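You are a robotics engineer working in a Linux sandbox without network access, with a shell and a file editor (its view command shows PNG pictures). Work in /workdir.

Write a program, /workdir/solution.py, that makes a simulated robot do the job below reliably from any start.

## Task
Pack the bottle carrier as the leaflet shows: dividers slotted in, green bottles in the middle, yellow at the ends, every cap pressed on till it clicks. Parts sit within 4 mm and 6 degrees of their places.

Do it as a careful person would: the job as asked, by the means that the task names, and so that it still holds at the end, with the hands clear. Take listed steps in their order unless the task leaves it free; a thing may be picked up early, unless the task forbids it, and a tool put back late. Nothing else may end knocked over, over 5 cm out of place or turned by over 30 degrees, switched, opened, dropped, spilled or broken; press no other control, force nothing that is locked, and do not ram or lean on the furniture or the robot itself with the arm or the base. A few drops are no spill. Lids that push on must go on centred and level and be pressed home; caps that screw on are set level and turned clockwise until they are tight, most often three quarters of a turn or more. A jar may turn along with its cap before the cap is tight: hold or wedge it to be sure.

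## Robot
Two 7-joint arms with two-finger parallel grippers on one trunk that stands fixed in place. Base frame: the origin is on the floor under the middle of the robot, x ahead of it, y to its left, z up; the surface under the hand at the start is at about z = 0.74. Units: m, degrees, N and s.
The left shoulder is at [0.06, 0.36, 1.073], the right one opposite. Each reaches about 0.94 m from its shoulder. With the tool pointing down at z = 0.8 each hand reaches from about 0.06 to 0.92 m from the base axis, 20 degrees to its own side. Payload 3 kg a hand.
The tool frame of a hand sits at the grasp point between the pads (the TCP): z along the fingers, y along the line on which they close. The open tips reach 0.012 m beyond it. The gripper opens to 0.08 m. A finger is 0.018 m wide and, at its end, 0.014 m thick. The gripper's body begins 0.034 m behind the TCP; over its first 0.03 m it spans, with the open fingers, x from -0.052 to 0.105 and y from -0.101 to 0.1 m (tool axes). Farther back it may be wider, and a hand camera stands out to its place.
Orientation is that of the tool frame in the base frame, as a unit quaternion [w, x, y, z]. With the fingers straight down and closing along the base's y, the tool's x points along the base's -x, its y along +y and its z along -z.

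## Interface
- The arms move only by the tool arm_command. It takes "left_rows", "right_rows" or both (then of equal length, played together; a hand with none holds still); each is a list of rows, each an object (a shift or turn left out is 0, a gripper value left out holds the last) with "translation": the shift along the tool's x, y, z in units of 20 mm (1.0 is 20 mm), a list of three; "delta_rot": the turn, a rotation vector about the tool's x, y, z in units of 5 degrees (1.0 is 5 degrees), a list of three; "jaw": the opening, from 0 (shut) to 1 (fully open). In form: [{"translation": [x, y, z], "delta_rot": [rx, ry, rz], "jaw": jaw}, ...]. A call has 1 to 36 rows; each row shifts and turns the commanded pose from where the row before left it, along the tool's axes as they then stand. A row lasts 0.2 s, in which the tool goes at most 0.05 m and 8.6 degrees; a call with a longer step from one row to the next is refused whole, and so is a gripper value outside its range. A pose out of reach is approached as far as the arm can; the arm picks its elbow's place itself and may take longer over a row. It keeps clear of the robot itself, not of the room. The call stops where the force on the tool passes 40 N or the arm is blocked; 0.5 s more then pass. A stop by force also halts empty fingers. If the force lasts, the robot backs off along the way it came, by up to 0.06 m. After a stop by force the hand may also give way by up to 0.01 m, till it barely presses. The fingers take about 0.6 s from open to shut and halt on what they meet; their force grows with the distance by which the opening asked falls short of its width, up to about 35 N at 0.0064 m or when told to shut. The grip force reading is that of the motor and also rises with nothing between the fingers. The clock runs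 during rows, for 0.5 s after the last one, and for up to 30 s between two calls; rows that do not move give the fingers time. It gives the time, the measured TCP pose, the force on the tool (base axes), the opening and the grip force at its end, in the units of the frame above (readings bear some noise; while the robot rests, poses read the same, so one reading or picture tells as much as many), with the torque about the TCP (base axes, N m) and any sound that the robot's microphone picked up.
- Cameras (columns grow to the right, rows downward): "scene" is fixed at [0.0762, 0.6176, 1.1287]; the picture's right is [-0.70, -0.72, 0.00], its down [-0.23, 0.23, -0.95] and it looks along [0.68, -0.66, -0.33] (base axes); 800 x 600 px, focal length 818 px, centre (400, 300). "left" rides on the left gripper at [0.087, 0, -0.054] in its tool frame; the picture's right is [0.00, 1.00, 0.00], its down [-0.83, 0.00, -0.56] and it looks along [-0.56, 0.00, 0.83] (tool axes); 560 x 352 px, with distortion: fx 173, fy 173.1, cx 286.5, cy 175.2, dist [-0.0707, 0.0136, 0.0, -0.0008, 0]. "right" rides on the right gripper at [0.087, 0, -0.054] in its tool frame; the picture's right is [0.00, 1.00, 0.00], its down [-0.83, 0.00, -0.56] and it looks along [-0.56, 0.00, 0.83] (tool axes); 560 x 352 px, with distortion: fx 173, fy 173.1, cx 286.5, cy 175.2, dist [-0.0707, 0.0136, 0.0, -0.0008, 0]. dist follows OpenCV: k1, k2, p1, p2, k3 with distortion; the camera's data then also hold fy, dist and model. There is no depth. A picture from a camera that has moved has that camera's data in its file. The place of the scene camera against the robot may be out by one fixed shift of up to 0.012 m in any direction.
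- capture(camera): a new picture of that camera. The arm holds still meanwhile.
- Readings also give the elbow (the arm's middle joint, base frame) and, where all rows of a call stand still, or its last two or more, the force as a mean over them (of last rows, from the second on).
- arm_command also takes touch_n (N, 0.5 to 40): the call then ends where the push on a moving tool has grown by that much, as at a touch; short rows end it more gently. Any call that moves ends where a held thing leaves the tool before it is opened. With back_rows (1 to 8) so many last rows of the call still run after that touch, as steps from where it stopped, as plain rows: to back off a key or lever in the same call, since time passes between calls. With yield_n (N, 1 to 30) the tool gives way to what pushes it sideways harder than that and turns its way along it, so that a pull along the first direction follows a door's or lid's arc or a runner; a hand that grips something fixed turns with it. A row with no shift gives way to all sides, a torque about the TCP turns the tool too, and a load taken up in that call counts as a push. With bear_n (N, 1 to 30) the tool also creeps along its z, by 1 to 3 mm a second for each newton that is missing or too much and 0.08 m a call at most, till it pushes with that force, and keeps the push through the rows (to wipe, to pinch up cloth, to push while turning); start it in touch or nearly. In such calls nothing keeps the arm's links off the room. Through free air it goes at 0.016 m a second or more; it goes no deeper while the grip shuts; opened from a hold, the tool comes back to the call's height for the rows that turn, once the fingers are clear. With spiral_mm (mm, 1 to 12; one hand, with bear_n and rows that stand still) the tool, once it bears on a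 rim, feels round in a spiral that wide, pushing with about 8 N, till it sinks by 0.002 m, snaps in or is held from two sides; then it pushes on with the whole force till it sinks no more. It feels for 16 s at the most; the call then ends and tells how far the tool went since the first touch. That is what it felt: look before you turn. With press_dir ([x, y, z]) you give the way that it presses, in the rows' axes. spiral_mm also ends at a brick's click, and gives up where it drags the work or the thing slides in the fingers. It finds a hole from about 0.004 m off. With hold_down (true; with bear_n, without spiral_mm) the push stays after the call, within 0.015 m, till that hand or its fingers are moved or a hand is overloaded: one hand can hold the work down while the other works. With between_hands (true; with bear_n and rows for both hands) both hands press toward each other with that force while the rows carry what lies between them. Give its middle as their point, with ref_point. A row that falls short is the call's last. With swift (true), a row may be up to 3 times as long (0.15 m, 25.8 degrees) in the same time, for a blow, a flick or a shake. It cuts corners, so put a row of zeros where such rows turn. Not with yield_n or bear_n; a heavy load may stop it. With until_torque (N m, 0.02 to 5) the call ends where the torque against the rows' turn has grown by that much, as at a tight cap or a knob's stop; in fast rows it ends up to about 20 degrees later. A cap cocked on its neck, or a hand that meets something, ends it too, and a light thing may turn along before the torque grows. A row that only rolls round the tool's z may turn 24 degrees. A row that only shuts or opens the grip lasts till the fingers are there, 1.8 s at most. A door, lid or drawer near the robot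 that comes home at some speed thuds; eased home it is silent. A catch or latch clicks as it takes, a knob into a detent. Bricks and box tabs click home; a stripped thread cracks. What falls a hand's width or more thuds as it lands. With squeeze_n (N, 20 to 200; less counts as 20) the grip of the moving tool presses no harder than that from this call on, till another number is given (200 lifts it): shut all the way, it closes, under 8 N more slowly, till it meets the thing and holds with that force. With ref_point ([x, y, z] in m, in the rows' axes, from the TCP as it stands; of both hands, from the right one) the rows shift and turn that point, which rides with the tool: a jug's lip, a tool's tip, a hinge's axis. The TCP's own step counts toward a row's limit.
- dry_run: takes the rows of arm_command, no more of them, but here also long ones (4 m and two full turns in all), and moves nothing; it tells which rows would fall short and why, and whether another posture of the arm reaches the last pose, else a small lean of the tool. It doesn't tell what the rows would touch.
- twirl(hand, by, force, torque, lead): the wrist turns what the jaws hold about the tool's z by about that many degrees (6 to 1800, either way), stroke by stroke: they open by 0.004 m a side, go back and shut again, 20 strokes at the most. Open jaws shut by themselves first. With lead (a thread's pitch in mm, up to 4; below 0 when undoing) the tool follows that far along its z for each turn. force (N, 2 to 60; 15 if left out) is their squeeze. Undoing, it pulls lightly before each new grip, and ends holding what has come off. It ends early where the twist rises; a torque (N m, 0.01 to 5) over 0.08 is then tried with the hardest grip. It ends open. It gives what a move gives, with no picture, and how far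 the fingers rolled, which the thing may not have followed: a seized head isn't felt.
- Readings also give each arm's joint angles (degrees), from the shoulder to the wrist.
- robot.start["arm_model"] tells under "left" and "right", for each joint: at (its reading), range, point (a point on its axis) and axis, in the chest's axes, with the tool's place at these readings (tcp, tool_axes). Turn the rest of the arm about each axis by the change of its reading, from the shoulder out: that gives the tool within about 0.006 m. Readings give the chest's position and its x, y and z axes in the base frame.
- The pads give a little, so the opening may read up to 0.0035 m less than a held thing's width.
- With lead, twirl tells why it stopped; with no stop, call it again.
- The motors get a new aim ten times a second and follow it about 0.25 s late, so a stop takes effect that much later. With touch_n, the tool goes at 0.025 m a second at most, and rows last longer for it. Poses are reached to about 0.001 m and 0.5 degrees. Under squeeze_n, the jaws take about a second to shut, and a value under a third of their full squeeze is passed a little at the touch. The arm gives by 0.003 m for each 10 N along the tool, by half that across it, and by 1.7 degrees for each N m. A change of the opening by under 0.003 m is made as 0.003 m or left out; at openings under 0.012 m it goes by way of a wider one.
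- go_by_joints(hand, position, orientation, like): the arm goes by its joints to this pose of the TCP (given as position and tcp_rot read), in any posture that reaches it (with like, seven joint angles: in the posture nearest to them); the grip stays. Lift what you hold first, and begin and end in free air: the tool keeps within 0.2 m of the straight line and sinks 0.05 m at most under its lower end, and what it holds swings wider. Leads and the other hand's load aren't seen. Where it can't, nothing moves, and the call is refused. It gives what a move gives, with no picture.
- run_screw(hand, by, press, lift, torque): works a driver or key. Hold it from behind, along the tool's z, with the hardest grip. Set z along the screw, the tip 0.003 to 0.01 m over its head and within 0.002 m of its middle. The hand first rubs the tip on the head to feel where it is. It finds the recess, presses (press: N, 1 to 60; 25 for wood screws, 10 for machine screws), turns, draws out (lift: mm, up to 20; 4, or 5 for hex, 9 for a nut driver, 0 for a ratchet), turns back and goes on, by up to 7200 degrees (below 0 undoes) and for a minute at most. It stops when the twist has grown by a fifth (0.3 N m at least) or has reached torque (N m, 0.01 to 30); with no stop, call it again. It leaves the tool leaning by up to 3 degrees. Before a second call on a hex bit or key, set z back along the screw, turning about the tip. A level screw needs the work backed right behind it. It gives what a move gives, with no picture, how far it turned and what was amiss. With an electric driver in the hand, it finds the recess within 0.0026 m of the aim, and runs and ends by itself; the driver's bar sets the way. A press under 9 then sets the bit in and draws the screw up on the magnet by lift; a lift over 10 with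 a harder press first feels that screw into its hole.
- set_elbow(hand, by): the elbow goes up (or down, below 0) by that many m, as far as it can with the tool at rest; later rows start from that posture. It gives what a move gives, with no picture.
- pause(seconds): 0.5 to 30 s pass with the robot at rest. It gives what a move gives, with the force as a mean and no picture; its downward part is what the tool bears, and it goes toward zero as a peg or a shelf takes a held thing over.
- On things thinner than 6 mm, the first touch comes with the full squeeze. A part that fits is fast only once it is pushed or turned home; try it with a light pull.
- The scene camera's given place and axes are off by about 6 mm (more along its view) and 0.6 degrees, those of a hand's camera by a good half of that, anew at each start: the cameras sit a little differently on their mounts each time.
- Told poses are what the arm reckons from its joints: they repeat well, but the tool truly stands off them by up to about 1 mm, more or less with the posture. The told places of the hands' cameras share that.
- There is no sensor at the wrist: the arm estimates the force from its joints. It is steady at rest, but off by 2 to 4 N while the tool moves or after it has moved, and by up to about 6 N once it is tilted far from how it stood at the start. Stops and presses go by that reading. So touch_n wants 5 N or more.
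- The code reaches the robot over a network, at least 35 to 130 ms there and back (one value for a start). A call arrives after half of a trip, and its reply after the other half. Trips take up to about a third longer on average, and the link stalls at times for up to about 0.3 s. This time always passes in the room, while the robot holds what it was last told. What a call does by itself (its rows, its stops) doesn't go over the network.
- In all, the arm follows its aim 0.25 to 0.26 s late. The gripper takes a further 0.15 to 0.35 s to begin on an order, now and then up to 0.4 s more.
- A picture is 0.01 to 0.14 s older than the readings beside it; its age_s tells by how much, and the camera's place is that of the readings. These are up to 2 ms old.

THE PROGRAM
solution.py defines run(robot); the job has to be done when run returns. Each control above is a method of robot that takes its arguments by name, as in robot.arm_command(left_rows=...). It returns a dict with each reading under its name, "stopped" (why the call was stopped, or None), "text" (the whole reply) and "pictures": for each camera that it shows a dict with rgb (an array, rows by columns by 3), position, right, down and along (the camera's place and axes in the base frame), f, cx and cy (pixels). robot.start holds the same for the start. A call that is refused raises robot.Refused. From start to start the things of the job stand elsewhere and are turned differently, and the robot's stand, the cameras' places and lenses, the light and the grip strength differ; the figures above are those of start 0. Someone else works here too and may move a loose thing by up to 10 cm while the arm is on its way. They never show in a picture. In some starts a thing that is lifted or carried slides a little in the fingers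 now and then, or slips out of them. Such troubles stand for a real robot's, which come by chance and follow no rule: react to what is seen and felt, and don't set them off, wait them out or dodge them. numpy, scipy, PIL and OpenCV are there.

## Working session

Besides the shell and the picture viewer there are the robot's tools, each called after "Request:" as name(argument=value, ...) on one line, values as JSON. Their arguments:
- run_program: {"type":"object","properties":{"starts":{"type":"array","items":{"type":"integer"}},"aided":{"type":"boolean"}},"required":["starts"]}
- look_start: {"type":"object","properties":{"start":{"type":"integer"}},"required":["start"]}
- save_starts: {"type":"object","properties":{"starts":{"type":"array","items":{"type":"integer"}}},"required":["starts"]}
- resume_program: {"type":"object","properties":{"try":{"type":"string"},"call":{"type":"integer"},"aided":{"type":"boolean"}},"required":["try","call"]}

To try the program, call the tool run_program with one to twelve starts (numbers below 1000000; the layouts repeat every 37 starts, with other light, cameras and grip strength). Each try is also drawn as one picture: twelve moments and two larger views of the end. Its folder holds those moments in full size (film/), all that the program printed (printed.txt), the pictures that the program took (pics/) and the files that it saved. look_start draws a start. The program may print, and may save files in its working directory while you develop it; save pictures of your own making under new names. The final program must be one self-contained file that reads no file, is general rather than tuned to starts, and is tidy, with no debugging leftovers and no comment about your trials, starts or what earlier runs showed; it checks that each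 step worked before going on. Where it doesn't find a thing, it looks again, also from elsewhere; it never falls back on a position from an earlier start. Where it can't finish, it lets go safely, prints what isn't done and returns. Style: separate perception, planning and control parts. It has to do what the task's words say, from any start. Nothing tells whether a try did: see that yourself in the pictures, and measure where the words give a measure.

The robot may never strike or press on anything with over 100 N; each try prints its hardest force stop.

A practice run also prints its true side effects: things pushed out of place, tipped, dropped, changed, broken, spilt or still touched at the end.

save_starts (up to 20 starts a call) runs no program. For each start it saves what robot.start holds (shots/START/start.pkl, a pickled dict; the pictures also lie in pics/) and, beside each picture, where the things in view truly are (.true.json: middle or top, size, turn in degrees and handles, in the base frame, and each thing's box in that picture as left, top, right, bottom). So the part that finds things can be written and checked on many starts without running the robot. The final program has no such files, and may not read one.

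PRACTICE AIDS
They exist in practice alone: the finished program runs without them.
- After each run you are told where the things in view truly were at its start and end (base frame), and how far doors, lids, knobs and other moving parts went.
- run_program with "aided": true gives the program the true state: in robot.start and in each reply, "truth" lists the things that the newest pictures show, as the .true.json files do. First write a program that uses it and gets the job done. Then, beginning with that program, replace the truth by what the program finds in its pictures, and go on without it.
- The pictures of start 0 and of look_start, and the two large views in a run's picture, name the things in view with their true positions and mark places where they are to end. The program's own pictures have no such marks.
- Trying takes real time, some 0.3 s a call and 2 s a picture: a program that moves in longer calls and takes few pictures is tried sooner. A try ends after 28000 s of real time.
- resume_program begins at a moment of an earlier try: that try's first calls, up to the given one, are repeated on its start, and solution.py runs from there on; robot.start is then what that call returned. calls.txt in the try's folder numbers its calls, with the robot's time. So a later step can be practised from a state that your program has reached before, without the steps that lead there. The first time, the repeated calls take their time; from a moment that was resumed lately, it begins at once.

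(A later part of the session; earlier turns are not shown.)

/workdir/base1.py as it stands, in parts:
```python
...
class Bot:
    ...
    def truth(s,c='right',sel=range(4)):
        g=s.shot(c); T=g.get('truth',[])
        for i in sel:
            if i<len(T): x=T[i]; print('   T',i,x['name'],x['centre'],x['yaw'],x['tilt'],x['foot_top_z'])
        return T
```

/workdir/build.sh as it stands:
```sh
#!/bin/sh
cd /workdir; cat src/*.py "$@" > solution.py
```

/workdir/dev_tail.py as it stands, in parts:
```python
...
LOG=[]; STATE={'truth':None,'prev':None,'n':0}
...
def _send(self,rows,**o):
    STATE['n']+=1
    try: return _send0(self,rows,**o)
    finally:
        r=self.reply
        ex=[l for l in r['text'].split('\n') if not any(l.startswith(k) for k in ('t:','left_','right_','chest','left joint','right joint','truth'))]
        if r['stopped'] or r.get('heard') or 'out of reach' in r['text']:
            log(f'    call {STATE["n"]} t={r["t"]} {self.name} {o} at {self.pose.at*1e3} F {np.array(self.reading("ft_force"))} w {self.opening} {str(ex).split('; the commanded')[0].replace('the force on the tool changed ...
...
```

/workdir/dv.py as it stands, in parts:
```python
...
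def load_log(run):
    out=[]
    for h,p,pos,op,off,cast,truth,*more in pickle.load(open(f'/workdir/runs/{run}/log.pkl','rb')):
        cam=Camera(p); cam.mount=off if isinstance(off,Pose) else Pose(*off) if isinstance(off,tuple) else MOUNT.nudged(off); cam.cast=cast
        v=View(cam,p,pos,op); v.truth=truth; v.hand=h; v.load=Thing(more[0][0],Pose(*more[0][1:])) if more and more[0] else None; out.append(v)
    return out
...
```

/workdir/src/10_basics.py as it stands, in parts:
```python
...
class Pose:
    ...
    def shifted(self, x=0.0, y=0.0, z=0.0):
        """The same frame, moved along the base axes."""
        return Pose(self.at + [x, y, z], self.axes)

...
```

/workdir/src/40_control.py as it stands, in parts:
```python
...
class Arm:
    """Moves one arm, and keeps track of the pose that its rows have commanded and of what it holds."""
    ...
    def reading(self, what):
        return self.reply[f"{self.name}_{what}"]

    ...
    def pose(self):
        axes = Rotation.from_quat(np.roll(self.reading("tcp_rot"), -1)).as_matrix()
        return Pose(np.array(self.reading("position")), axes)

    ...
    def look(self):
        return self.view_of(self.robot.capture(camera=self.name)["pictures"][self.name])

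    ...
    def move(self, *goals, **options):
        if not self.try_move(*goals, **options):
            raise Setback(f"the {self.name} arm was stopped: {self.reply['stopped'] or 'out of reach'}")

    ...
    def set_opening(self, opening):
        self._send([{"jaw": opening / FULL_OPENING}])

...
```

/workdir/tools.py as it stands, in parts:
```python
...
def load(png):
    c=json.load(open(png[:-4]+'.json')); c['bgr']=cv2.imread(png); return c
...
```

```bash
cd /workdir && grep -n "call 47[0-9]\|call 48[0-9]" runs/022_start9/log.txt | head -30; n=$(grep -n "call 478" runs/022_start9/log.txt | head -1 | cut -d: -f1); sed -n "$((n-14)),$((n+40))p" runs/022_start9/log.txt | cut -c1-330; sed -n 470,484p runs/022_start9/calls.txt | cut -c1-300
```

```text
386:    call 471 t=882.8 left {'touch_n': 30.0} at [619.7  25.6 900.3] F [-2.7  1.8  2.9] w 0.0 ['heard: snap', "stopped in row 13 (left hand): touch snap
388:take [call 472] opt(0.0,1,yaw -60,lean 0) cap[484.6 133.6]
389:  look 114 call 474 left [484.2 134.2 924. ] yaw -60
392:  look 115 call 476 left [485.1 133.2 803.6] yaw -60
394:    call 478 t=895.2 left {} at [484.7 133.3 756.3] F [-0.5  0.7  1.2] w 0.0283 ['stops so far: 1, the hardest at 69 N', 'stopped in row 1 (left hand): the force on the tool passed its limit at 69 N (the readings are from after the stop) 
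396:deliver [call 479] left seat:cap[26. 26.]
397:put_cap_on [call 479] left seat:cap[26. 26.] yaw -45 lean 0
398:  look 116 call 481 left [668.   26.5 925.4] yaw -45
402:press_home [call 485] left seat:cap[26. 26.] [0.7 0.  0.9]
  look 113 call 460 left [615.4  27.3 925. ] yaw -45 held[13] true-believed [-0.5 -0.5 -1. ] tilt 0 (0.4)
    measure_held cap sup 0.83 n 39 weak 0.77 v [ 0.5 -0.1 -0.2 -0.4] change(tool) [-0.3 -0.1  0.2] turn [-0.  -0.1 -0. ] true-est [-0.2 -0.5  1.1] dyaw -27.2
    locate_neck sup 1.00 n 17 weak 1.00 v [0.4 0.1] true-est [ 0.6 -0.9 -0.5] dyaw 31.0
    call 465 t=873.5 left {'touch_n': 7.0} at [614.9  28.  882.8] F [1.5 3.1 0. ] w 0.0287 ["stopped in row 8 (left hand): touch 
    push 7.0 left 0.7 side [ 0.1 -0.6]
press_home [call 467] left seat:cap[-26.  26.] [0.6 0.  0.9]
    call 471 t=882.8 left {'touch_n': 30.0} at [619.7  25.6 900.3] F [-2.7  1.8  2.9] w 0.0 ['heard: snap', "stopped in row 13 (left hand): touch snap
    push 30.0 left 1.3 side [ 3.3 -1.3]
take [call 472] opt(0.0,1,yaw -60,lean 0) cap[484.6 133.6]
  look 114 call 474 left [484.2 134.2 924. ] yaw -60
      moved [13] bottle cap [616.  26. 921.]->[617.  26. 877.] tilt 0 yaw 18.0
    locate cap True sup 1.00 n 18 weak 1.00 v [ 0.5 -0.5] true-est [ 0.9 -1.   0. ] dyaw 35.0
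  look 115 call 476 left [485.1 133.2 803.6] yaw -60
    locate cap True sup 1.00 n 18 weak 1.00 v [-0.1  0.4] true-est [ 1.  -1.4  0. ] dyaw 35.0
    call 478 t=895.2 left {} at [484.7 133.3 756.3] F [-0.5  0.7  1.2] w 0.0283 ['stops so far: 1, the hardest at 69 N', 'stopped in row 1 (left hand): the force on the tool passed its limit at 69 N (the readings are from after the stop) 
    grip cap w 0.0283 at [484.7 133.3 756.3] F 42.7
deliver [call 479] left seat:cap[26. 26.]
put_cap_on [call 479] left seat:cap[26. 26.] yaw -45 lean 0
  look 116 call 481 left [668.   26.5 925.4] yaw -45
    measure_held cap sup 0.32 n 15 weak 0.09 v [-1.9 -0.3 -2.3  4. ] None
    locate_neck sup 1.00 n 17 weak 1.00 v [ 0.1 -0. ] true-est [ 1.  -0.8 -0.5] dyaw -38.0
    push 7.0 left -8.1 side [ 0.4 -0.4]
press_home [call 485] left seat:cap[26. 26.] [0.7 0.  0.9]
    push 30.0 left -5.0 side [ 1.4 -1.2]
!! call 490 look 116 in press_home: the left arm was stopped: out of reach
survey [call 490]
  look 117 call 493 left [ 680.5   30.1 1020.4] yaw 0
  look 118 call 495 left [ 740.6  200.  1030.4] yaw 0
  look 119 call 497 left [ 701.   400.1 1030.4] yaw -0
  look 120 call 499 left [ 420.2  330.  1049.5] yaw -0
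  look 121 call 502 right [ 680.5  -30.2 1019.6] yaw -0
  look 122 call 504 right [ 740.6 -200.7 1029.2] yaw -0
  look 123 call 506 right [ 700.3 -400.4 1029.3] yaw -0
  look 124 call 508 right [ 420.3 -330.6 1050.4] yaw 0
    carrier_in sup 0.76 n 99 weak 0.50 v [ 0.1  0.1 -0.1] [642.    0.9] -0.2
    read_scene missing [] carrier [642.    0.9] rack [786.  53.] -0.0 c[482.9 133.3]
take [call 508] opt(0.0,1,yaw -60,lean 0) cap[482.9 133.3]
  look 125 call 511 left [482.9 132.3 924.9] yaw -60
    locate cap True sup 1.00 n 18 weak 1.00 v [ 0.8 -1. ] true-est [ 0.3 -0.3  0. ] dyaw 35.0
  look 126 call 513 left [484.2 132.3 805.1] yaw -60
    locate cap True sup 1.00 n 18 weak 1.00 v [-0.4  0.7] true-est [ 0.7 -1.   0. ] dyaw 35.0
    grip cap w 0.0277 at [483.4 132.2 756.5] F 42.4
deliver [call 516] left seat:cap[-26. -26.]
put_cap_on [call 516] left seat:cap[-26. -26.] yaw -45 lean 0
  look 127 call 518 left [616.5 -25.2 925.5] yaw -45 held[14] true-believed [-1.6 -0.2  0. ] tilt 0 (0.2)
    measure_held cap sup 0.74 n 35 weak 0.40 v [ 1.5  0.1 -1.  -0.2] change(tool) [-1.   0.1  0.6] turn [-0. -0. -0.] true-est [ 0.3 -0.7  0.6] dyaw -85.7
    locate_neck sup 1.00 n 17 weak 1.00 v [-0.7 -0.5] true-est [ 0.8 -0.4 -0.5] dyaw -38.0
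    call 522 t=963.3 left {'touch_n': 7.0} at [614.9 -25.9 883.6] F [0.4 1.4 0.6] w 0.0277 ['stops so far: 1, the hardest at 69 N', "stopped in row 7 (left hand): touch 
    push 7.0 left 0.5 side [-0.  -0.4]
press_home [call 524] left seat:cap[-26. -26.] [ 0.6 -0.   0.9]
    call 528 t=972.4 left {'touch_n': 30.0} at [618.1 -26.9 900. ] F [-0.5  0.5  0.2] w 0.0 ['heard: snap', 'stops so far: 1, the hardest at 69 N', "stopped in row 13 (left hand): touch snap
    push 30.0 left 1.0 side [ 2.9 -1.3]
press_home [call 529] left seat:cap[26. 26.] [0.7 0.  0.9]
    push 30.0 left -4.9 side [ 1.1 -0.6]
!! call 534 look 127 in press_home: the left arm was stopped: out of reach
470 879.7 s arm_command
471 882.8 s arm_command
472 884.0 s arm_command
473 886.0 s arm_command
474 886.1 s capture
475 891.6 s arm_command
476 891.7 s capture
477 894.2 s arm_command
478 895.2 s arm_command
479 898.4 s arm_command
480 900.5 s arm_command
481 900.6 s capture
482 902.5 s arm_command
483 904.6 s arm_command
484 905.6 s arm_command
```

```bash
cd /workdir && n=$(grep -n "call 346" runs/022_start13/log.txt | head -1 | cut -d: -f1); sed -n "$((n-62)),$((n+20))p" runs/022_start13/log.txt | cut -c1-260
```

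```text
    carrier_in sup 0.84 n 66 weak 0.27 v [ 1.6 -1.  -0.2] [661.1 -49.7] 0.4
    measure_held yellow sup 0.74 n 39 weak 0.60 v [-1.  -1.  -1.7  0.8] change(tool) [ 0.6 -1.   0.2] turn [-0.   0.3  0. ] 
    call 267 t=558.8 left {'touch_n': 7.0} at [636.6  27.6 882. ] F [-1.  -0.5  1.2] w 0.0202 ["stopped in row 18 (left hand): touch 
    push 7.0 left 0.7 side [ 0.8 -0.7]
take [call 269] opt(0.0,-1,yaw 45,lean 0) cap[ 494.2 -337.1]
  look 66 call 272 right [ 493.4 -335.6  923.8] yaw 45
      moved [5] refill bottle [ 723.   90. 1016.]->[633.  28. 813.] tilt 0 yaw 0.0
    locate cap True sup 1.00 n 18 weak 1.00 v [ 0.6 -0.8] 
  look 67 call 274 right [ 494.9 -336.8  803.4] yaw 45
    locate cap True sup 0.94 n 17 weak 0.94 v [ 0.  -0.4] 
    grip cap w 0.0286 at [ 495.1 -337.8  756.1] F 33.1
deliver [call 277] right seat:cap[-26. -78.]
put_cap_on [call 277] right seat:cap[-26. -78.] yaw 45 lean 0
  look 68 call 279 right [ 635.7 -127.8  926.1] yaw 45
    measure_held cap sup 0.85 n 40 weak 0.73 v [ 0.7  0.1 -0.2  0.4] change(tool) [-0.8  0.1  0.2] turn [ 0.   0.1 -0. ] 
    locate_neck sup 0.53 n 9 weak 0.53 v [-0.8 -2. ] true-est [ 1.2 -0.1 -0.5] dyaw 13.0
    call 284 t=591.6 right {'touch_n': 7.0} at [ 635.1 -129.6  883.4] F [ 2.2 -1.1  0. ] w 0.0286 ["stopped in row 7 (right hand): touch 
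    push 7.0 left 1.1 side [0.4 0.6]
press_home [call 286] right seat:cap[-26. -78.] [ 0.6 -0.1  0.9]
    call 290 t=601.3 right {'touch_n': 30.0} at [ 635.5 -129.   900.4] F [ 0.  -0.5  1.9] w 0.0 ['heard: snap', "stopped in row 13 (right hand): touch snap
    push 30.0 left 1.4 side [0.7 0.9]
take [call 291] opt(0.0,1,yaw -45,lean 0) cap[569.6 333.8]
  look 69 call 294 left [568.5 333.2 924.7] yaw -45
    locate cap True sup 1.00 n 18 weak 1.00 v [-0.  -0.3] true-est [-0.6 -0.5  0. ] dyaw -4.0
  look 70 call 296 left [568.8 333.3 804.6] yaw -45
    locate cap True sup 1.00 n 18 weak 1.00 v [ 0.  -0.3] true-est [-0.6 -0.2  0. ] dyaw -4.0
    grip cap w 0.029 at [568.7 333.  755.6] F 33.0
deliver [call 299] left seat:cap[26. 78.]
put_cap_on [call 299] left seat:cap[26. 78.] yaw -45 lean 0
  look 71 call 301 left [685.3  28.7 925.1] yaw -45 held[15] true-believed [ 0.2 -0.8  0.5] tilt 0 (0.0)
    measure_held cap sup 0.81 n 38 weak 0.69 v [-2.3  0.1  1.6  0.8] change(tool) [ 0.5  0.  -0.7] turn [ 0.  0. -0.] true-est [-0.4 -0.8 -1.2] dyaw 41.9
    locate_neck sup 1.00 n 17 weak 1.00 v [ 1.  -0.5] true-est [-1.5 -0.  -0.5] dyaw -67.0
    call 306 t=630.6 left {'touch_n': 7.0} at [688.   27.9 897.8] F [-0.1  1.   1. ] w 0.0288 ["stopped in row 3 (left hand): touch 
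    push 7.0 left 16.9 side [ 0.6 -0.1]
  look 72 call 309 left [686.8  28.7 925.2] yaw -45 held[15] true-believed [ 0.1 -1.2  1.3] tilt 0 (0.2)
    measure_held cap sup 0.79 n 37 weak 0.54 v [-1.2  0.   0.7  0.7] change(tool) [ 1.2  0.  -0.7] turn [ 0.   0.7 -0. ] true-est [-0.1 -1.6 -2. ] dyaw 41.9
    locate_neck sup 0.94 n 16 weak 0.94 v [ 1.  -0.4] true-est [-1.5 -0.1 -0.5] dyaw -67.0
    call 314 t=638.6 left {'touch_n': 7.0} at [687.2  28.  897.3] F [ 0.1 -1.1 -1.1] w 0.0288 ["stopped in row 3 (left hand): touch 
    push 7.0 left 17.1 side [-0.1 -0.1]
  look 73 call 317 left [687.2  27.9 925.5] yaw -44 held[15] true-believed [-0.8 -0.2  1.3] tilt 0 (0.4)
    measure_held cap sup 0.70 n 33 weak 0.46 v [ 0.5  0.2 -0.2 -0.2] change(tool) [-0.5  0.1  0.2] turn [-0. -0.  0.] true-est [ 0.  -0.5 -1.1] dyaw 41.4
    locate_neck sup 1.00 n 17 weak 1.00 v [ 0.8 -0.5] true-est [-1.3  0.  -0.5] dyaw -67.0
    call 321 t=645.8 left {'touch_n': 7.0} at [688.4  26.6 898.7] F [-0.3 -0.3  0.7] w 0.0288 ["stopped in row 3 (left hand): touch 
    push 7.0 left 18.3 side [0.  0.1]
  look 74 call 324 left [686.9  28.2 924.4] yaw -45 held[15] true-believed [-0.8 -0.3  1. ] tilt 0 (0.2)
    measure_held cap sup 0.70 n 33 weak 0.00 v [-2.9  0.1  1.5  1.3] change(tool) [-0.4 -0.1  0.2] turn [-0. -0. -0.] true-est [ 0.1 -0.4 -0.7] dyaw 41.9
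    locate_neck sup 1.00 n 17 weak 1.00 v [ 0.9 -0.7] true-est [-0.4  0.2 -0.5] dyaw -67.0
    call 328 t=652.8 left {'touch_n': 7.0} at [688.3  28.1 897.7] F [-1.3  0.2  0.4] w 0.0288 ["stopped in row 4 (left hand): touch 
    push 7.0 left 17.0 side [ 0.1 -0.4]
  look 75 call 331 left [686.5  28.7 924.8] yaw -44 held[15] true-believed [-0.3 -1.   1.1] tilt 0 (0.2)
    measure_held cap sup 0.66 n 31 weak 0.20 v [-2.1  0.2  1.1  0.8] change(tool) [-0.1 -0.1  0. ] turn [-0. -0. -0.] true-est [-0.5 -0.8 -1.1] dyaw 42.4
    locate_neck sup 1.00 n 17 weak 1.00 v [ 0.9 -0.7] true-est [-0.4  0.2 -0.5] dyaw -67.0
    call 333 t=657.9 left {'touch_n': 7.0} at [687.2  27.3 898. ] F [ 0.  -0.1  0.2] w 0.0288 ["stopped in row 4 (left hand): touch 
    push 7.0 left 17.3 side [0.6 0.5]
  look 76 call 336 left [686.3  28.6 925.4] yaw -45 held[15] true-believed [-0.2 -0.7  0.7] tilt 0 (0.2)
    measure_held cap sup 0.72 n 34 weak 0.00 v [-4.1  0.1  1.9  2.2] change(tool) [-0.4 -0.   0.2] turn [ 0.  0. -0.] true-est [-0.6 -0.4 -0.5] dyaw 41.8
    locate_neck sup 0.94 n 16 weak 0.94 v [ 0.9 -0.5] true-est [-0.5 -0.1 -0.5] dyaw -67.0
    call 341 t=666.2 left {'touch_n': 7.0} at [686.2  29.6 897.9] F [-0.2 -1.  -0.3] w 0.0288 ["stopped in row 3 (left hand): touch 
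    push 7.0 left 17.0 side [ 0.7 -0.4]
  look 77 call 344 left [686.   29.2 924.7] yaw -45 held[15] true-believed [ 0.3 -1.6  0.8] tilt 0 (0.1)
    measure_held cap sup 0.68 n 32 weak 0.40 v [-4.   0.2  1.9  1.6] change(tool) [ 0.3  0.  -0.1] turn [-0.  0.  0.] true-est [-1.2 -1.2 -0.9] dyaw 42.5
    locate_neck sup 1.00 n 17 weak 1.00 v [ 1.3 -0.3] true-est [-0.8 -0.2 -0.5] dyaw -67.0
    call 346 t=671.3 left {'touch_n': 7.0} at [689.7  26.6 898.7] F [-0.2  0.1  1.3] w 0.0288 ["stopped in row 3 (left hand): touch 
    push 7.0 left 17.8 side [0.4 0. ]
!! call 346 look 77 in deliver: the cap does not go to its place
deliver [call 346] left seat:cap[26. 78.]
put_cap_on [call 346] left seat:cap[26. 78.] yaw -45 lean 1
  look 78 call 349 left [685.7  28.4 924.1] yaw -45 held[15] true-believed [ 0.4 -0.9  0.3] tilt 0 (0.1)
    measure_held cap sup 0.66 n 31 weak 0.00 v [-3.6  0.3  1.8  1.8] change(tool) [-0.1 -0.  -0. ] turn [0.  0.1 0. ] true-est [-0.9 -0.3 -0.3] dyaw 42.5
    locate_neck sup 1.00 n 17 weak 1.00 v [ 0.8 -0.3] true-est [-0.3 -0.2 -0.5] dyaw -67.0
    call 351 t=677.3 left {'touch_n': 7.0} at [687.7  28.3 883.2] F [-0.7  0.4  0.9] w 0.0288 ["stopped in row 8 (left hand): touch 
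    push 7.0 left 2.4 side [ 0.6 -0. ]
press_home [call 353] left seat:cap[26. 78.] [0.7 0.  0.9]
    call 357 t=686.5 left {'touch_n': 30.0} at [690.5  26.6 901.5] F [-1.3  0.1  1.7] w 0.0 ['heard: snap', "stopped in row 13 (left hand): touch snap
    push 30.0 left 2.5 side [ 3.2 -1.6]
survey [call 358]
  look 79 call 360 left [ 679.7   29.7 1019.9] yaw -0
      moved [15] bottle cap [685.  28. 920.]->[687.  28. 877.] tilt 0 yaw -92.0
  look 80 call 362 left [ 740.2  200.3 1029.2] yaw -0
  look 81 call 364 left [ 699.1  400.  1030.4] yaw 0
  look 82 call 366 left [ 419.8  329.5 1049.7] yaw 0
  look 83 call 369 right [ 679.8  -29.8 1020.4] yaw -0
  look 84 call 371 right [ 740.  -200.2 1030.4] yaw -0
```

```bash
cd /workdir && cat a1.py; python a1.py 'runs/02[0-2]*' 2>&1 | tail -40; cat e6.py; sed -n 394p runs/022_start9/log.txt; grep -c . runs/022_start9/calls.txt; ls runs | tail -30
```

```text
import re,sys,glob
for f in sorted(glob.glob(sys.argv[1]+'/log.txt')):
    cur=None
    for l in open(f):
        if l.startswith('put_cap_on'): cur=[l.split()[3][0]]
        elif not l.startswith(' '): cur=None
        elif cur is not None:
            if 'look' in l and 'call' in l:
                m=re.search(r'yaw (\S+)( held.*true-believed (\[.*?\]))?',l); cur+=[f'yaw {m[1]:>4} tb {m[3]}']
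            elif 'measure_held' in l:
                m=re.search(r'sup (\S+).*change\(tool\) (\[.*?\]) turn (\[.*?\])',l); cur+=[f'mh {m[1]} {m[2]} {m[3]}' if m else 'mh None']
            elif 'locate_neck' in l:
                m=re.search(r' n (\d+).*true-est (\[.*?\])',l); cur+=[f'neck {m[1]} {m[2]}' if m else 'neck ?']
            elif 'push 7' in l:
                m=re.search(r'left (\S+) side (\[.*?\])',l); print(f[5:-8],*cur,'MISS' if float(m[1])>8 else 'ok',m[2]); cur=cur[:1]+['  retry']
022_start16 l yaw -135 tb [-1.3  0.6 -0.1] mh 0.89 [-1.   0.1  0.3] [0. 0. 0.] neck 17 [ 0.1 -1.1 -0.5] ok [0.2 0.1]
022_start16 l yaw  -45 tb None mh 0.85 [-0.9 -0.1  0.4] [ 0.  0. -0.] neck 17 [ 0.3 -1.  -0.5] ok [0.2 0.2]
022_start16 r yaw   45 tb None mh 0.87 [-1.  -0.   0.4] [-0.   0.1 -0. ] neck 10 [ 1.   1.2 -0.5] ok [0.6 0.6]
022_start16 l yaw  -45 tb [-1.5  0.1 -0.4] mh 0.79 [-1.7  0.1  0.7] [-0.  0. -0.] neck 17 [ 0.6 -0.7 -0.5] MISS [0.2 0.3]
022_start16 l   retry yaw  -45 tb [ 0.3 -0.7 -0.6] mh 0.77 [-0.4  0.1  0.2] [ 0.  -0.1 -0. ] neck 17 [ 0.2 -1.3 -0.5] MISS [ 0.2 -0.4]
022_start16 l   retry yaw  -45 tb [ 0.2 -0.8 -1.6] mh 0.72 [-0.1 -0.   0.1] [ 0.  -0.1 -0. ] neck 15 [ 0.5 -1.1 -0.5] ok [0.3 0.3]
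022_start16 r yaw   45 tb None mh 0.79 [-1.3 -0.   0.5] [ 0.   0.1 -0. ] neck 17 [ 0.5  0.4 -0.5] ok [0.6 0.5]
022_start16 l yaw  -45 tb [-1.4  0.1 -0.4] mh 0.85 [-1.4  0.1  0.8] [ 0. -0. -0.] neck 17 [ 0.1 -1.  -0.5] ok [ 0.  -0.6]
022_start2 r yaw   45 tb None mh 0.83 [-1.   0.2 -0.3] [-0.   0.1 -0. ] neck 12 [ 1.3 -1.3 -0.5] ok [0.4 0.4]
022_start2 l yaw  -46 tb [ 0.3 -0.3 -0. ] mh 0.83 [ 0.1  0.1 -0.5] [ 0.  0. -0.] neck 17 [-0.2 -0.5 -0.5] ok [0.1 0. ]
022_start2 r yaw  135 tb None mh 0.70 [-0.8  0.2 -0.1] [-0.  0. -0.] neck 15 [ 0.3 -1.6 -0.5] ok [ 0.6 -0. ]
022_start2 r yaw   45 tb None mh 0.94 [-1.   0.1 -0.1] [ 0. -0. -0.] neck 17 [ 0.4 -1.4 -0.5] ok [1.  0.4]
022_start2 r yaw   45 tb None mh 0.87 [-0.3  0.2 -0.3] [0.  0.1 0. ] neck 17 [ 0.3 -1.2 -0.5] MISS [0.5 0.6]
022_start2 r   retry yaw   45 tb None mh 0.85 [ 0.1  0.  -0. ] [ 0.   0.1 -0. ] neck 17 [ 0.2 -0.9 -0.5] MISS [0.7 0.4]
022_start2 r   retry yaw   45 tb None mh 0.85 [ 0.  0. -0.] [-0.  0.  0.] neck 17 [ 0.3 -1.3 -0.5] MISS [0.1 0.1]
022_start2 r   retry yaw   45 tb None mh 0.87 [-0.  -0.   0.1] [ 0.   0.1 -0. ] neck 16 [ 0.3 -1.2 -0.5] MISS [ 0.5 -0.2]
022_start2 r   retry yaw   45 tb None mh 0.85 [ 0.1  0.  -0.1] [ 0.   0.1 -0. ] neck 17 [ 0.3 -1.6 -0.5] MISS [ 0.2 -0.2]
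022_start2 r   retry yaw   45 tb None mh 0.85 [-0. -0.  0.] [ 0.   0.1 -0. ] neck 16 [ 0.2 -1.1 -0.5] ok [0.7 1. ]
022_start2 l yaw  -45 tb [ 1.  -0.6 -0. ] mh 0.83 [ 0.2  0.1 -0.8] [ 0. -0.  0.] neck 17 [-0.9  0.2 -0.5] ok [-0.1 -0.1]
022_start2 r yaw   45 tb [ 0.1 -1.5 -0.6] mh 0.83 [-1.   0.  -0.1] [0.  0.1 0. ] neck 14 [ 0.8 -1.5 -0.5] ok [0.2 0.5]
022_start2 l yaw  -46 tb [-0.1 -0.2 -0.5] mh 0.79 [ 0.5  0.1 -0.5] [-0.   0.1  0. ] neck 17 [-0.3 -0.4 -0.5] ok [0.6 0.1]
022_start4 l yaw  -44 tb [-0.7  0.2 -0.1] mh 0.83 [-0.9  0.  -0.1] [ 0.   0.1 -0. ] neck 16 [ 0.3  0.2 -0.5] ok [0.1 0. ]
022_start4 r yaw   46 tb None mh 0.85 [-0.5  0.2 -0. ] [-0.   0.1  0. ] neck 11 [ 0.8  0.7 -0.5] ok [0.2 0.1]
022_start4 l yaw  -44 tb [ 0.1 -0.4  0. ] mh 0.79 [-0.4 -0.1  0.2] [ 0.   0.2 -0. ] neck 16 [ 0.5 -0.6 -0.5] ok [0.2 0.4]
022_start4 r yaw  135 tb None mh 0.85 [-0.6 -0.1 -0.1] [-0.   0.2  0. ] neck 17 [-0.6  0.3 -0.5] ok [0.6 0.2]
022_start4 l yaw  -45 tb [-0.3 -0.6  0. ] mh 0.85 [-0.8  0.2  0.4] [0.  0.1 0. ] neck 17 [ 0.2 -0.2 -0.5] ok [ 0.1 -0.7]
022_start4 r yaw   46 tb None mh 0.89 [-0.6  0.  -0. ] [-0.   0.1 -0. ] neck 15 [ 0.9  1.1 -0.5] ok [ 1. -0.]
022_start4 r yaw   45 tb None mh 0.85 [-0.9  0.1  0.3] [-0.   0.1  0. ] neck 15 [ 0.6  0.2 -0.5] ok [1.  0.4]
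022_start4 l yaw  -44 tb [-1.1  0.3  0. ] mh 0.79 [-0.8  0.  -0.1] [0.  0.2 0. ] neck 17 [ 0.5 -0.2 -0.5] ok [0.4 0.1]
022_start9 l yaw  -45 tb [-1.8 -0.   0.3] mh 0.77 [-0.9  0.1  0.5] [ 0. -0.  0.] neck 17 [ 1.1 -0.7 -0.5] ok [ 0.8 -0.1]
022_start9 r yaw   45 tb None mh 0.83 [-0.5  0.1 -0.5] [0.  0.1 0. ] neck 9 [ 0.4 -0.7 -0.5] MISS [0.5 0.2]
022_start9 r   retry yaw   45 tb None mh 0.89 [ 0.2 -0.1 -0.2] [-0.   0.1 -0. ] neck 9 [ 0.6 -0.1 -0.5] ok [0.5 0.2]
022_start9 r yaw   45 tb None mh 0.89 [-0.7 -0.  -0.8] [0.  0.1 0. ] neck 13 [ 0.9 -0.9 -0.5] ok [0.8 0.3]
022_start9 r yaw  -45 tb None mh 0.77 [-0.7  0.1 -0.1] [ 0.  -0.1 -0. ] neck 17 [ 0.5  0.7 -0.5] ok [0.4 0.4]
022_start9 l yaw -135 tb None mh 0.91 [-0.8  0.   0.7] [ 0.  -0.1 -0. ] neck 17 [-0.3 -0.8 -0.5] ok [-0.4 -0.4]
022_start9 l yaw  -45 tb [-2.2 -0.2  0.3] mh 0.83 [-1.   0.   0.5] [-0.  -0.1 -0. ] neck 17 [ 0.5 -1.1 -0.5] MISS [0.1 0.3]
022_start9 l   retry yaw  -45 tb [-0.5 -0.5 -1. ] mh 0.83 [-0.3 -0.1  0.2] [-0.  -0.1 -0. ] neck 17 [ 0.6 -0.9 -0.5] ok [ 0.1 -0.6]
022_start9 l yaw  -45 tb None mh None neck 17 [ 1.  -0.8 -0.5] ok [ 0.4 -0.4]
022_start9 l yaw  -45 tb [-1.6 -0.2  0. ] mh 0.74 [-1.   0.1  0.6] [-0. -0. -0.] neck 17 [ 0.8 -0.4 -0.5] ok [-0.  -0.4]
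022_start9 l yaw  -45 tb [-1.5 -0.1 -0.1] mh 0.89 [-1.9  0.1  0.8] [0. 0. 0.] neck 16 [ 0.3 -0.5 -0.5] ok [ 0.5 -0.3]
def run(robot):
    robot.start['pictures']={h:robot.capture(camera=h)['pictures'][h] for h in ('left','right')}
    A=Arm(robot,'left')
    def T(i): return np.array(STATE['truth'][i]['centre'])
    A.look()
    b=min(range(4,12),key=lambda i:np.linalg.norm(T(i)[:2]-[0.684,0.098]))
    for off in ((2,0),(0,2.5),(-3,0),(0,-3.5),(3,3),(-1.5,1.5),(5,0)):
        A.move(Pose.hand([*T(b)[:2],0.925],-45)); A.look()
        goal=Pose.hand([*(T(b)[:2]+np.array(off)*1e-3),0.883+0.016+0.002],-45)
        A.settle(goal)
        t0=A.reply['t']
        A._send([{}]*2,bear_n=8,spiral_mm=6)
        txt=[l for l in A.reply['text'].split('\n') if not any(l.startswith(k) for k in ('t:','left_','right_','chest','left joint','right joint','truth'))]
        p=A.pose.at; F=A.reading('ft_force'); dt=A.reply['t']-t0; A.look()
        print(off,'dt %.1f'%dt,(p-goal.at)*1e3,F,txt,'cap-bottle',(T(14)-T(b))*1e3,STATE['truth'][14]['tilt'],'bottle',T(b)*1e3,'long',T(0)*1e3)
        A.move(A.aim.at_height(0.925),step=0.005); A.look(); print('   after: cap-tcp',(T(14)-A.pose.at)*1e3,STATE['truth'][14]['tilt'],T(b)*1e3)
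    pickle.dump(LOG,open('log.pkl','wb'))
    call 478 t=895.2 left {} at [484.7 133.3 756.3] F [-0.5  0.7  1.2] w 0.0283 ['stops so far: 1, the hardest at 69 N', 'stopped in row 1 (left hand): the force on the tool passed its limit at 69 N (the readings are from after the stop) 
627
016_start11
016_start2
016_start3
016_start5
016_start7
017_start3
018_start3
019_start0
019_start3
019_start5
019_start7
020_start1
020_start10
020_start11
020_start12
020_start13
020_start14
020_start15
020_start2
020_start4
020_start6
020_start8
020_start9
021_start8
022_start1
022_start13
022_start16
022_start2
022_start4
022_start9
```

```bash
cd /workdir && cat > e7.py <<'EOF'
def run(robot):
    robot.start['pictures']={h:robot.capture(camera=h)['pictures'][h] for h in ('left','right')}
    A=Arm(robot,'left')
    def T(i): return np.array(STATE['truth'][i]['centre'])
    def txt(): return [l for l in A.reply['text'].split('\n') if not any(l.startswith(k) for k in ('t:','left_','right_','chest','left joint','right joint','truth'))]
    A.look()
    print(A.pose.at*1e3,A.opening,[ (x['centre'],x['tilt']) for x in STATE['truth'][12:]])
    A.set_opening(0.0); print(A.opening,A.reading('gripper_force'),txt(),A.reply['t']); A.look()
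    print([ (x['centre'],x['tilt']) for x in STATE['truth'][12:]])
    for k in range(3):
        A._send([{}]*3); print(A.opening,A.reading('gripper_force'),txt())
    A.move(A.aim.shifted(z=0.03),step=0.005); A.look();print(A.opening,A.reading('gripper_force'),txt())
    print([ (x['centre'],x['tilt']) for x in STATE['truth'][12:]])
    pickle.dump(LOG,open('log.pkl','wb'))
EOF
./build.sh dev_tail.py e7.py
```

```text
(no output)
```

Request:
resume_program(try="022_start9", call=477, aided=true)

```text
start 9: the program ran to its end; ended at 901 s after 10 calls; force stops 1, the hardest at 58 N; side effects: bc cap2 is still touched; picture: runs/023_start9/film.png
truly, at the start (base frame, m): long divider middle [0.833, 0.049, 0.773], turned -91.0 degrees; short divider middle [0.731, 0.051, 0.773], turned -91.0 degrees; short divider middle [0.765, 0.051, 0.773], turned -91.0 degrees; short divider middle [0.799, 0.05, 0.773], turned -91.0 degrees; refill bottle middle [0.665, 0.198, 0.809], turned -98.0 degrees; refill bottle middle [0.764, 0.191, 0.809], turned -10.0 degrees; refill bottle middle [0.677, 0.287, 0.809], turned -158.0 degrees; refill bottle middle [0.874, 0.266, 0.809], turned 72.0 degrees; refill bottle middle [0.687, -0.213, 0.809], turned 104.0 degrees; refill bottle middle [0.826, -0.166, 0.809], turned 136.0 degrees; refill bottle middle [0.657, -0.284, 0.809], turned -172.0 degrees; refill bottle middle [0.763, -0.289, 0.809], turned -121.0 degrees; bottle cap middle [0.492, 0.086, 0.751], turned -2.0 degrees; bottle cap middle [0.52, 0.156, 0.751], turned 63.0 degrees; bottle cap middle [0.46, 0.224, 0.751], turned -57.0 degrees; bottle cap middle [0.655, 0.368, 0.751], turned -38.0 degrees
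truly, at the end (base frame, m): long divider middle [0.642, 0.0, 0.772], turned -90.0 degrees; refill bottle middle [0.669, 0.026, 0.813], turned -128.0 degrees; refill bottle middle [0.669, 0.077, 0.813], turned -9.0 degrees; refill bottle middle [0.616, 0.079, 0.813], turned -158.0 degrees; refill bottle middle [0.617, 0.026, 0.813], turned 121.0 degrees; refill bottle middle [0.668, -0.077, 0.813], turned 119.0 degrees; refill bottle middle [0.666, -0.026, 0.813], turned 127.0 degrees; refill bottle middle [0.615, -0.026, 0.813], turned -128.0 degrees; refill bottle middle [0.615, -0.077, 0.813], turned -121.0 degrees; bottle cap middle [0.492, 0.086, 0.751], turned -2.0 degrees; bottle cap middle [0.617, 0.026, 0.877], turned 18.0 degrees; bottle cap middle [0.485, 0.132, 0.781], turned -55.0 degrees; bottle cap middle [0.669, 0.077, 0.877], turned -38.0 degrees; bottle cap middle [0.616, 0.079, 0.877], turned 61.0 degrees; bottle cap middle [0.615, -0.077, 0.877], turned -65.0 degrees; bottle cap middle [0.668, -0.077, 0.877], turned 130.0 degrees
[485.3 132.8 756.2] 0.0469 [([0.492, 0.086, 0.751], 0), ([0.617, 0.026, 0.877], 0), ([0.486, 0.132, 0.751], 0), ([0.669, 0.077, 0.877], 0)]
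0.0283 43.2 ['stops so far: 1, the hardest at 58 N', 'stopped in row 1 (left hand): the force on the tool passed its limit at 58 N (the readings are from after the stop); the commanded pose is now the measured one'] 895.6
[([0.492, 0.086, 0.751], 0), ([0.617, 0.026, 0.877], 0), ([0.485, 0.132, 0.751], 0), ([0.669, 0.077, 0.877], 0)]
0.0281 42.3 ['stops so far: 1, the hardest at 58 N']
0.0281 43.0 ['stops so far: 1, the hardest at 58 N']
0.0281 43.0 ['stops so far: 1, the hardest at 58 N']
0.0281 43.3 ['stops so far: 1, the hardest at 58 N']
[([0.492, 0.086, 0.751], 0), ([0.617, 0.026, 0.877], 0), ([0.485, 0.132, 0.781], 0), ([0.669, 0.077, 0.877], 0)]
```

```bash
cd /workdir && cat > e7.py <<'EOF'
def run(robot):
    robot.start['pictures']={h:robot.capture(camera=h)['pictures'][h] for h in ('left','right')}
    A=Arm(robot,'left')
    def T(i): return np.array(STATE['truth'][i]['centre'])
    def txt(): return [l for l in A.reply['text'].split('\n') if not any(l.startswith(k) for k in ('t:','left_','right_','chest','left joint','right joint','truth'))]
    A.look()
    print(A.pose.at*1e3,A.opening,[ (x['centre'],x['tilt']) for x in STATE['truth'][12:]])
    A._send([{"jaw":0.032/0.08},{"jaw":0.0}]); print(A.opening,A.reading('gripper_force'),txt(),A.reply['t']); A.look()
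    print([ (x['centre'],x['tilt']) for x in STATE['truth'][12:]])
    for mode in range(12):
        A.set_opening(0.047)
        A.move(A.aim.shifted(*(A.aim.axes[:,1]*0.002*(-1)**(mode//2))),step=0.005)
        t=A.reply['t']
        A._send([{"jaw":0.032/0.08},{"jaw":0.0}][mode%2:]); print(mode,A.opening,A.reading('gripper_force'),txt(),A.reply['t']-t)
    pickle.dump(LOG,open('log.pkl','wb'))
EOF
./build.sh dev_tail.py e7.py; python - <<'EOF'
from dv import *
V=load_log('022_start9')
for i in (115,116,117): print(i,V[i].opening,[x['centre'] for x in V[i].truth[12:]])
EOF
```

```text
115 0.0469 [[0.492, 0.086, 0.751], [0.617, 0.026, 0.877], [0.486, 0.132, 0.751], [0.669, 0.077, 0.877]]
116 0.0283 [[0.492, 0.086, 0.751], [0.617, 0.026, 0.877], [0.484, 0.132, 0.751], [0.669, 0.077, 0.877]]
117 0.0 [[0.492, 0.086, 0.751], [0.617, 0.026, 0.877], [0.484, 0.132, 0.751], [0.669, 0.077, 0.877]]
```

Request:
resume_program(try="022_start9", call=477, aided=true)

```text
start 9: the program ran to its end; ended at 936 s after 41 calls; force stops 1, the hardest at 62 N; side effects: bc cap2 is still touched; picture: runs/024_start9/film.png
truly, at the start (base frame, m): long divider middle [0.833, 0.049, 0.773], turned -91.0 degrees; short divider middle [0.731, 0.051, 0.773], turned -91.0 degrees; short divider middle [0.765, 0.051, 0.773], turned -91.0 degrees; short divider middle [0.799, 0.05, 0.773], turned -91.0 degrees; refill bottle middle [0.665, 0.198, 0.809], turned -98.0 degrees; refill bottle middle [0.764, 0.191, 0.809], turned -10.0 degrees; refill bottle middle [0.677, 0.287, 0.809], turned -158.0 degrees; refill bottle middle [0.874, 0.266, 0.809], turned 72.0 degrees; refill bottle middle [0.687, -0.213, 0.809], turned 104.0 degrees; refill bottle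 middle [0.826, -0.166, 0.809], turned 136.0 degrees; refill bottle middle [0.657, -0.284, 0.809], turned -172.0 degrees; refill bottle middle [0.763, -0.289, 0.809], turned -121.0 degrees; bottle cap middle [0.492, 0.086, 0.751], turned -2.0 degrees; bottle cap middle [0.52, 0.156, 0.751], turned 63.0 degrees; bottle cap middle [0.46, 0.224, 0.751], turned -57.0 degrees; bottle cap middle [0.655, 0.368, 0.751], turned -38.0 degrees
truly, at the end (base frame, m): long divider middle [0.642, 0.0, 0.772], turned -90.0 degrees; refill bottle middle [0.669, 0.026, 0.813], turned -128.0 degrees; refill bottle middle [0.669, 0.077, 0.813], turned -9.0 degrees; refill bottle middle [0.616, 0.079, 0.813], turned -158.0 degrees; refill bottle middle [0.617, 0.026, 0.813], turned 121.0 degrees; refill bottle middle [0.668, -0.077, 0.813], turned 119.0 degrees; refill bottle middle [0.666, -0.026, 0.813], turned 127.0 degrees; refill bottle middle [0.615, -0.026, 0.813], turned -128.0 degrees; refill bottle middle [0.615, -0.077, 0.813], turned -121.0 degrees; bottle cap middle [0.492, 0.086, 0.751], turned -2.0 degrees; bottle cap middle [0.617, 0.026, 0.877], turned 18.0 degrees; bottle cap middle [0.486, 0.132, 0.751], turned -52.0 degrees; bottle cap middle [0.669, 0.077, 0.877], turned -38.0 degrees; bottle cap middle [0.616, 0.079, 0.877], turned 61.0 degrees; bottle cap middle [0.615, -0.077, 0.877], turned -65.0 degrees; bottle cap middle [0.668, -0.077, 0.877], turned 130.0 degrees
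[485.3 132.8 756.2] 0.0469 [([0.669, 0.077, 0.877], 0), ([0.616, 0.079, 0.877], 0), ([0.615, -0.077, 0.877], 0), ([0.668, -0.077, 0.877], 0)]
0.0281 42.8 ['stops so far: 1, the hardest at 62 N', 'stopped in row 2 (left hand): the force on the tool passed its limit at 62 N (the readings are from after the stop); the commanded pose is now the measured one'] 895.7
[([0.669, 0.077, 0.877], 0), ([0.616, 0.079, 0.877], 0), ([0.615, -0.077, 0.877], 0), ([0.668, -0.077, 0.877], 0)]
0 0.0277 42.5 ['stops so far: 1, the hardest at 62 N'] 1.3999999999999773
1 0.0283 42.8 ['stops so far: 1, the hardest at 62 N'] 1.5
2 0.0281 43.2 ['stops so far: 1, the hardest at 62 N'] 1.6000000000000227
3 0.0277 43.0 ['stops so far: 1, the hardest at 62 N'] 1.2000000000000455
4 0.0277 42.8 ['stops so far: 1, the hardest at 62 N'] 1.3999999999999773
5 0.0279 42.5 ['stops so far: 1, the hardest at 62 N'] 1.2000000000000455
6 0.0279 42.7 ['stops so far: 1, the hardest at 62 N'] 1.5
7 0.0279 42.6 ['stops so far: 1, the hardest at 62 N'] 1.3000000000000682
8 0.0279 43.6 ['stops so far: 1, the hardest at 62 N'] 1.3999999999999773
9 0.0279 42.5 ['stops so far: 1, the hardest at 62 N'] 1.7000000000000455
10 0.0279 42.9 ['stops so far: 1, the hardest at 62 N'] 1.5
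11 0.0279 43.5 ['stops so far: 1, the hardest at 62 N'] 1.6000000000000227
```

```bash
cd /workdir && cat > e7.py <<'EOF'
def run(robot):
    robot.start['pictures']={h:robot.capture(camera=h)['pictures'][h] for h in ('left','right')}
    A=Arm(robot,'left')
    def T(i): return np.array(STATE['truth'][i]['centre'])
    def txt(): return [l for l in A.reply['text'].split('\n') if not any(l.startswith(k) for k in ('t:','left_','right_','chest','left joint','right joint','truth'))]
    A.look()
    print(A.pose.at*1e3,A.opening,[ (x['centre'],x['tilt']) for x in STATE['truth'][12:]])
    A._send([{"jaw":0.0}],squeeze_n=20); print(A.opening,A.reading('gripper_force'),txt(),A.reply['t']); A.look()
    print([ (x['centre'],x['tilt']) for x in STATE['truth'][12:]])
    A._send([{"jaw":0.0}],squeeze_n=200); print(A.opening,A.reading('gripper_force'),txt(),A.reply['t']); A.look()
    A.move(A.aim.shifted(z=0.1),step=0.015); A.look();print(A.opening,A.reading('gripper_force'),txt())
    pickle.dump(LOG,open('log.pkl','wb'))
EOF
./build.sh dev_tail.py e7.py
```

```text
(no output)
```

Request:
resume_program(try="022_start9", call=477, aided=true)

```text
start 9: the program ran to its end; ended at 900 s after 9 calls; force stops 0; side effects: bc cap2 is still touched; picture: runs/025_start9/film.png
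truly, at the start (base frame, m): long divider middle [0.833, 0.049, 0.773], turned -91.0 degrees; short divider middle [0.731, 0.051, 0.773], turned -91.0 degrees; short divider middle [0.765, 0.051, 0.773], turned -91.0 degrees; short divider middle [0.799, 0.05, 0.773], turned -91.0 degrees; refill bottle middle [0.665, 0.198, 0.809], turned -98.0 degrees; refill bottle middle [0.764, 0.191, 0.809], turned -10.0 degrees; refill bottle middle [0.677, 0.287, 0.809], turned -158.0 degrees; refill bottle middle [0.874, 0.266, 0.809], turned 72.0 degrees; refill bottle middle [0.687, -0.213, 0.809], turned 104.0 degrees; refill bottle middle [0.826, -0.166, 0.809], turned 136.0 degrees; refill bottle middle [0.657, -0.284, 0.809], turned -172.0 degrees; refill bottle middle [0.763, -0.289, 0.809], turned -121.0 degrees; bottle cap middle [0.492, 0.086, 0.751], turned -2.0 degrees; bottle cap middle [0.52, 0.156, 0.751], turned 63.0 degrees; bottle cap middle [0.46, 0.224, 0.751], turned -57.0 degrees; bottle cap middle [0.655, 0.368, 0.751], turned -38.0 degrees
truly, at the end (base frame, m): long divider middle [0.642, 0.0, 0.772], turned -90.0 degrees; short divider middle [0.642, 0.001, 0.772], turned 0.0 degrees; refill bottle middle [0.669, 0.026, 0.813], turned -128.0 degrees; refill bottle middle [0.669, 0.077, 0.813], turned -9.0 degrees; refill bottle middle [0.616, 0.079, 0.813], turned -158.0 degrees; refill bottle middle [0.617, 0.026, 0.813], turned 121.0 degrees; refill bottle middle [0.668, -0.077, 0.813], turned 119.0 degrees; refill bottle middle [0.666, -0.026, 0.813], turned 127.0 degrees; refill bottle middle [0.615, -0.026, 0.813], turned -128.0 degrees; refill bottle middle [0.615, -0.077, 0.813], turned -121.0 degrees; bottle cap middle [0.492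, 0.086, 0.751], turned -2.0 degrees; bottle cap middle [0.617, 0.026, 0.877], turned 18.0 degrees; bottle cap middle [0.485, 0.132, 0.851], turned -55.0 degrees; bottle cap middle [0.669, 0.077, 0.877], turned -38.0 degrees; bottle cap middle [0.616, 0.079, 0.877], turned 61.0 degrees; bottle cap middle [0.615, -0.077, 0.877], turned -65.0 degrees
[485.3 132.8 756.2] 0.0469 [([0.669, 0.077, 0.877], 0), ([0.616, 0.079, 0.877], 0), ([0.615, -0.077, 0.877], 0), ([0.668, -0.077, 0.877], 0)]
0.0289 17.0 [] 896.4
[([0.669, 0.077, 0.877], 0), ([0.616, 0.079, 0.877], 0), ([0.615, -0.077, 0.877], 0), ([0.668, -0.077, 0.877], 0)]
0.0289 42.8 [] 897.7
0.0289 43.3 []
```

```bash
cd /workdir && grep -h "out of reach" runs/02[0-2]*/log.txt | cut -c1-420 | head -20; grep -n -B6 -A6 "out of reach" runs/022_start1/log.txt | cut -c1-300 | head -60; python - <<'EOF'
import pickle
S=pickle.load(open('/workdir/shots/0/start.pkl','rb'))
for j in S['arm_model']['left']['joints'] if 'joints' in S['arm_model']['left'] else [S['arm_model']['left']]: print(j)
EOF
```

```text
    call 264 t=555.1 left {} at [ 754.    73.2 1040.5] F [-0.5  0.3 -1.2] w 0.02 ['left hand out of reach, approached as far as the arm can: row 13 (row 13: the arm is stretched; short by 0.006 m and 8.0 degrees)'] 
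!! call 264 look 58 in insert: the left arm was stopped: out of reach
    call 265 t=556.0 left {} at [ 748.2   72.5 1039.8] F [-0.2 -0.5 -1.3] w 0.02 ['left hand out of reach, approached as far as the arm can: row 1 (row 1: the arm is stretched; short by 0.003 m and 4.0 degrees)'] 
!! call 265 look 58 in insert: the left arm was stopped: out of reach
    call 266 t=556.8 left {} at [ 743.5   72.5 1039.6] F [-0.3 -1.  -2.9] w 0.02 ['left hand out of reach, approached as far as the arm can: row 1 (row 1: the arm is stretched; short by 0.002 m and 4.0 degrees)'] 
!! call 266 look 58 in insert: the left arm was stopped: out of reach
    call 267 t=557.6 left {} at [ 738.5   71.1 1039.4] F [-0.2  0.4 -0.8] w 0.02 ['left hand out of reach, approached as far as the arm can: row 1 (row 1: the arm is stretched; short by 0.003 m and 4.0 degrees)'] 
!! call 267 look 58 in insert: the left arm was stopped: out of reach
    call 268 t=558.8 left {} at [ 729.7   69.6 1039.2] F [ 0.4 -1.  -1.3] w 0.02 ['left hand out of reach, approached as far as the arm can: row 2 (row 2: the arm is stretched; short by 0.006 m and 8.0 degrees)'] 
!! call 268 look 58 in insert: the left arm was stopped: out of reach
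    call 221 t=452.1 left {} at [ 781.1  156.9 1040.8] F [-0.4  1.7 -3.5] w 0.0199 ['left hand out of reach, approached as far as the arm can: row 13 (row 13: the arm is stretched; short by 0.004 m and 3.0 degrees)'] 
!! call 221 look 60 in insert: the left arm was stopped: out of reach
    call 222 t=453.0 left {} at [ 776.8  153.9 1039.9] F [-0.8  0.  -1.8] w 0.0199 ['left hand out of reach, approached as far as the arm can: row 1 (row 1: the arm is stretched; short by 0.005 m and 4.0 degrees)'] 
!! call 222 look 60 in insert: the left arm was stopped: out of reach
    call 223 t=453.8 left {} at [ 774.8  153.1 1040.5] F [ 0.2  0.8 -1.1] w 0.0199 ['left hand out of reach, approached as far as the arm can: row 1 (row 1: the arm is stretched; short by 0.009 m and 6.0 degrees)'] 
!! call 223 look 60 in insert: the left arm was stopped: out of reach
    call 224 t=454.6 left {} at [ 771.6  150.  1040.1] F [ 0.3  1.3 -2.6] w 0.0199 ['left hand out of reach, approached as far as the arm can: row 1 (row 1: the arm is stretched; short by 0.007 m and 5.0 degrees)'] 
!! call 224 look 60 in insert: the left arm was stopped: out of reach
    call 472 t=914.4 left {} at [ 678.1    3.7 1023.6] F [-1.2  1.1  0.1] w 0.0 ['left hand out of reach, approached as far as the arm can: row 6 (row 6: joint 1 at its end (1 is at the shoulder); short by 0.013 m and 4.0 degrees)'] 
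!! call 472 look 101 in inspect: the left arm was stopped: out of reach
385-    call 464 t=902.7 left {'touch_n': 7.0} at [648.1  26.4 883.5] F [-1.3  1.2  0.8] w 0.0287 ["stopped in row 8 (left hand): touch 
386-    push 7.0 left 1.1 side [ 0.4 -0.8]
387-press_home [call 466] left seat:cap[26. 26.] [0.6 0.  0.9]
388-    call 470 t=911.6 left {'touch_n': 30.0} at [648.5  27.  900.7] F [-0.2  0.4  0.4] w 0.0 ['heard: snap', "stopped in row 13 (left hand): touch snap
389-    push 30.0 left 1.7 side [ 0.7 -0.2]
390-inspect [call 471]
391:    call 472 t=914.4 left {} at [ 678.1    3.7 1023.6] F [-1.2  1.1  0.1] w 0.0 ['left hand out of reach, approached as far as the arm can: row 6 (row 6: joint 1 at its end (1 is at the shoulder); short by 0.013 m and 4.0 degrees)'] 
392:!! call 472 look 101 in inspect: the left arm was stopped: out of reach
393-survey [call 472]
394-  look 102 call 474 left [ 679.8   30.3 1020.3] yaw 0
395-      moved [12] bottle cap [649.  25. 920.]->[648.  27. 877.] tilt 0 yaw -20.0
396-  look 103 call 476 left [ 740.5  200.8 1029.4] yaw -0
397-  look 104 call 478 left [ 699.8  400.3 1029.1] yaw -0
398-  look 105 call 480 left [ 419.5  330.1 1049.2] yaw -0
{'at': [12.59, -4.59, 5.49, 124.3, 0.52, 60.21, 17.74], 'range': [[-164.0, 164.0], [-99.0, 99.0], [-164.0, 164.0], [6.0, 174.0], [-164.0, 164.0], [-33.0, 179.0], [-209.0, 119.0]], 'point': [[0.06, 0.36, 0.0], [0.06, 0.36, 0.0], [0.0353, 0.3655, 0.315], [0.1135, 0.34, 0.3216], [0.4697, 0.2247, 0.2028], [0.4697, 0.2247, 0.2028], [0.5535, 0.1978, 0.0958]], 'axis': [[0.0, 0.0, -1.0], [0.218, 0.9759, 0.0], [0.0781, -0.0175, -0.9968], [0.3101, 0.9507, 0.0077], [-0.8267, 0.2657, 0.4959], [0.3059, 0.9521, -0.0002], [-0.0009, 0.0005, 1.0]], 'slides': [False, False, False, False, False, False, False], 'tcp': [0.5536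, 0.1977, -0.0042], 'tool_axes': [[-1.0, 0.0012, -0.0009], [0.0012, 1.0, -0.0005], [0.0009, -0.0005, -1.0]]}
```

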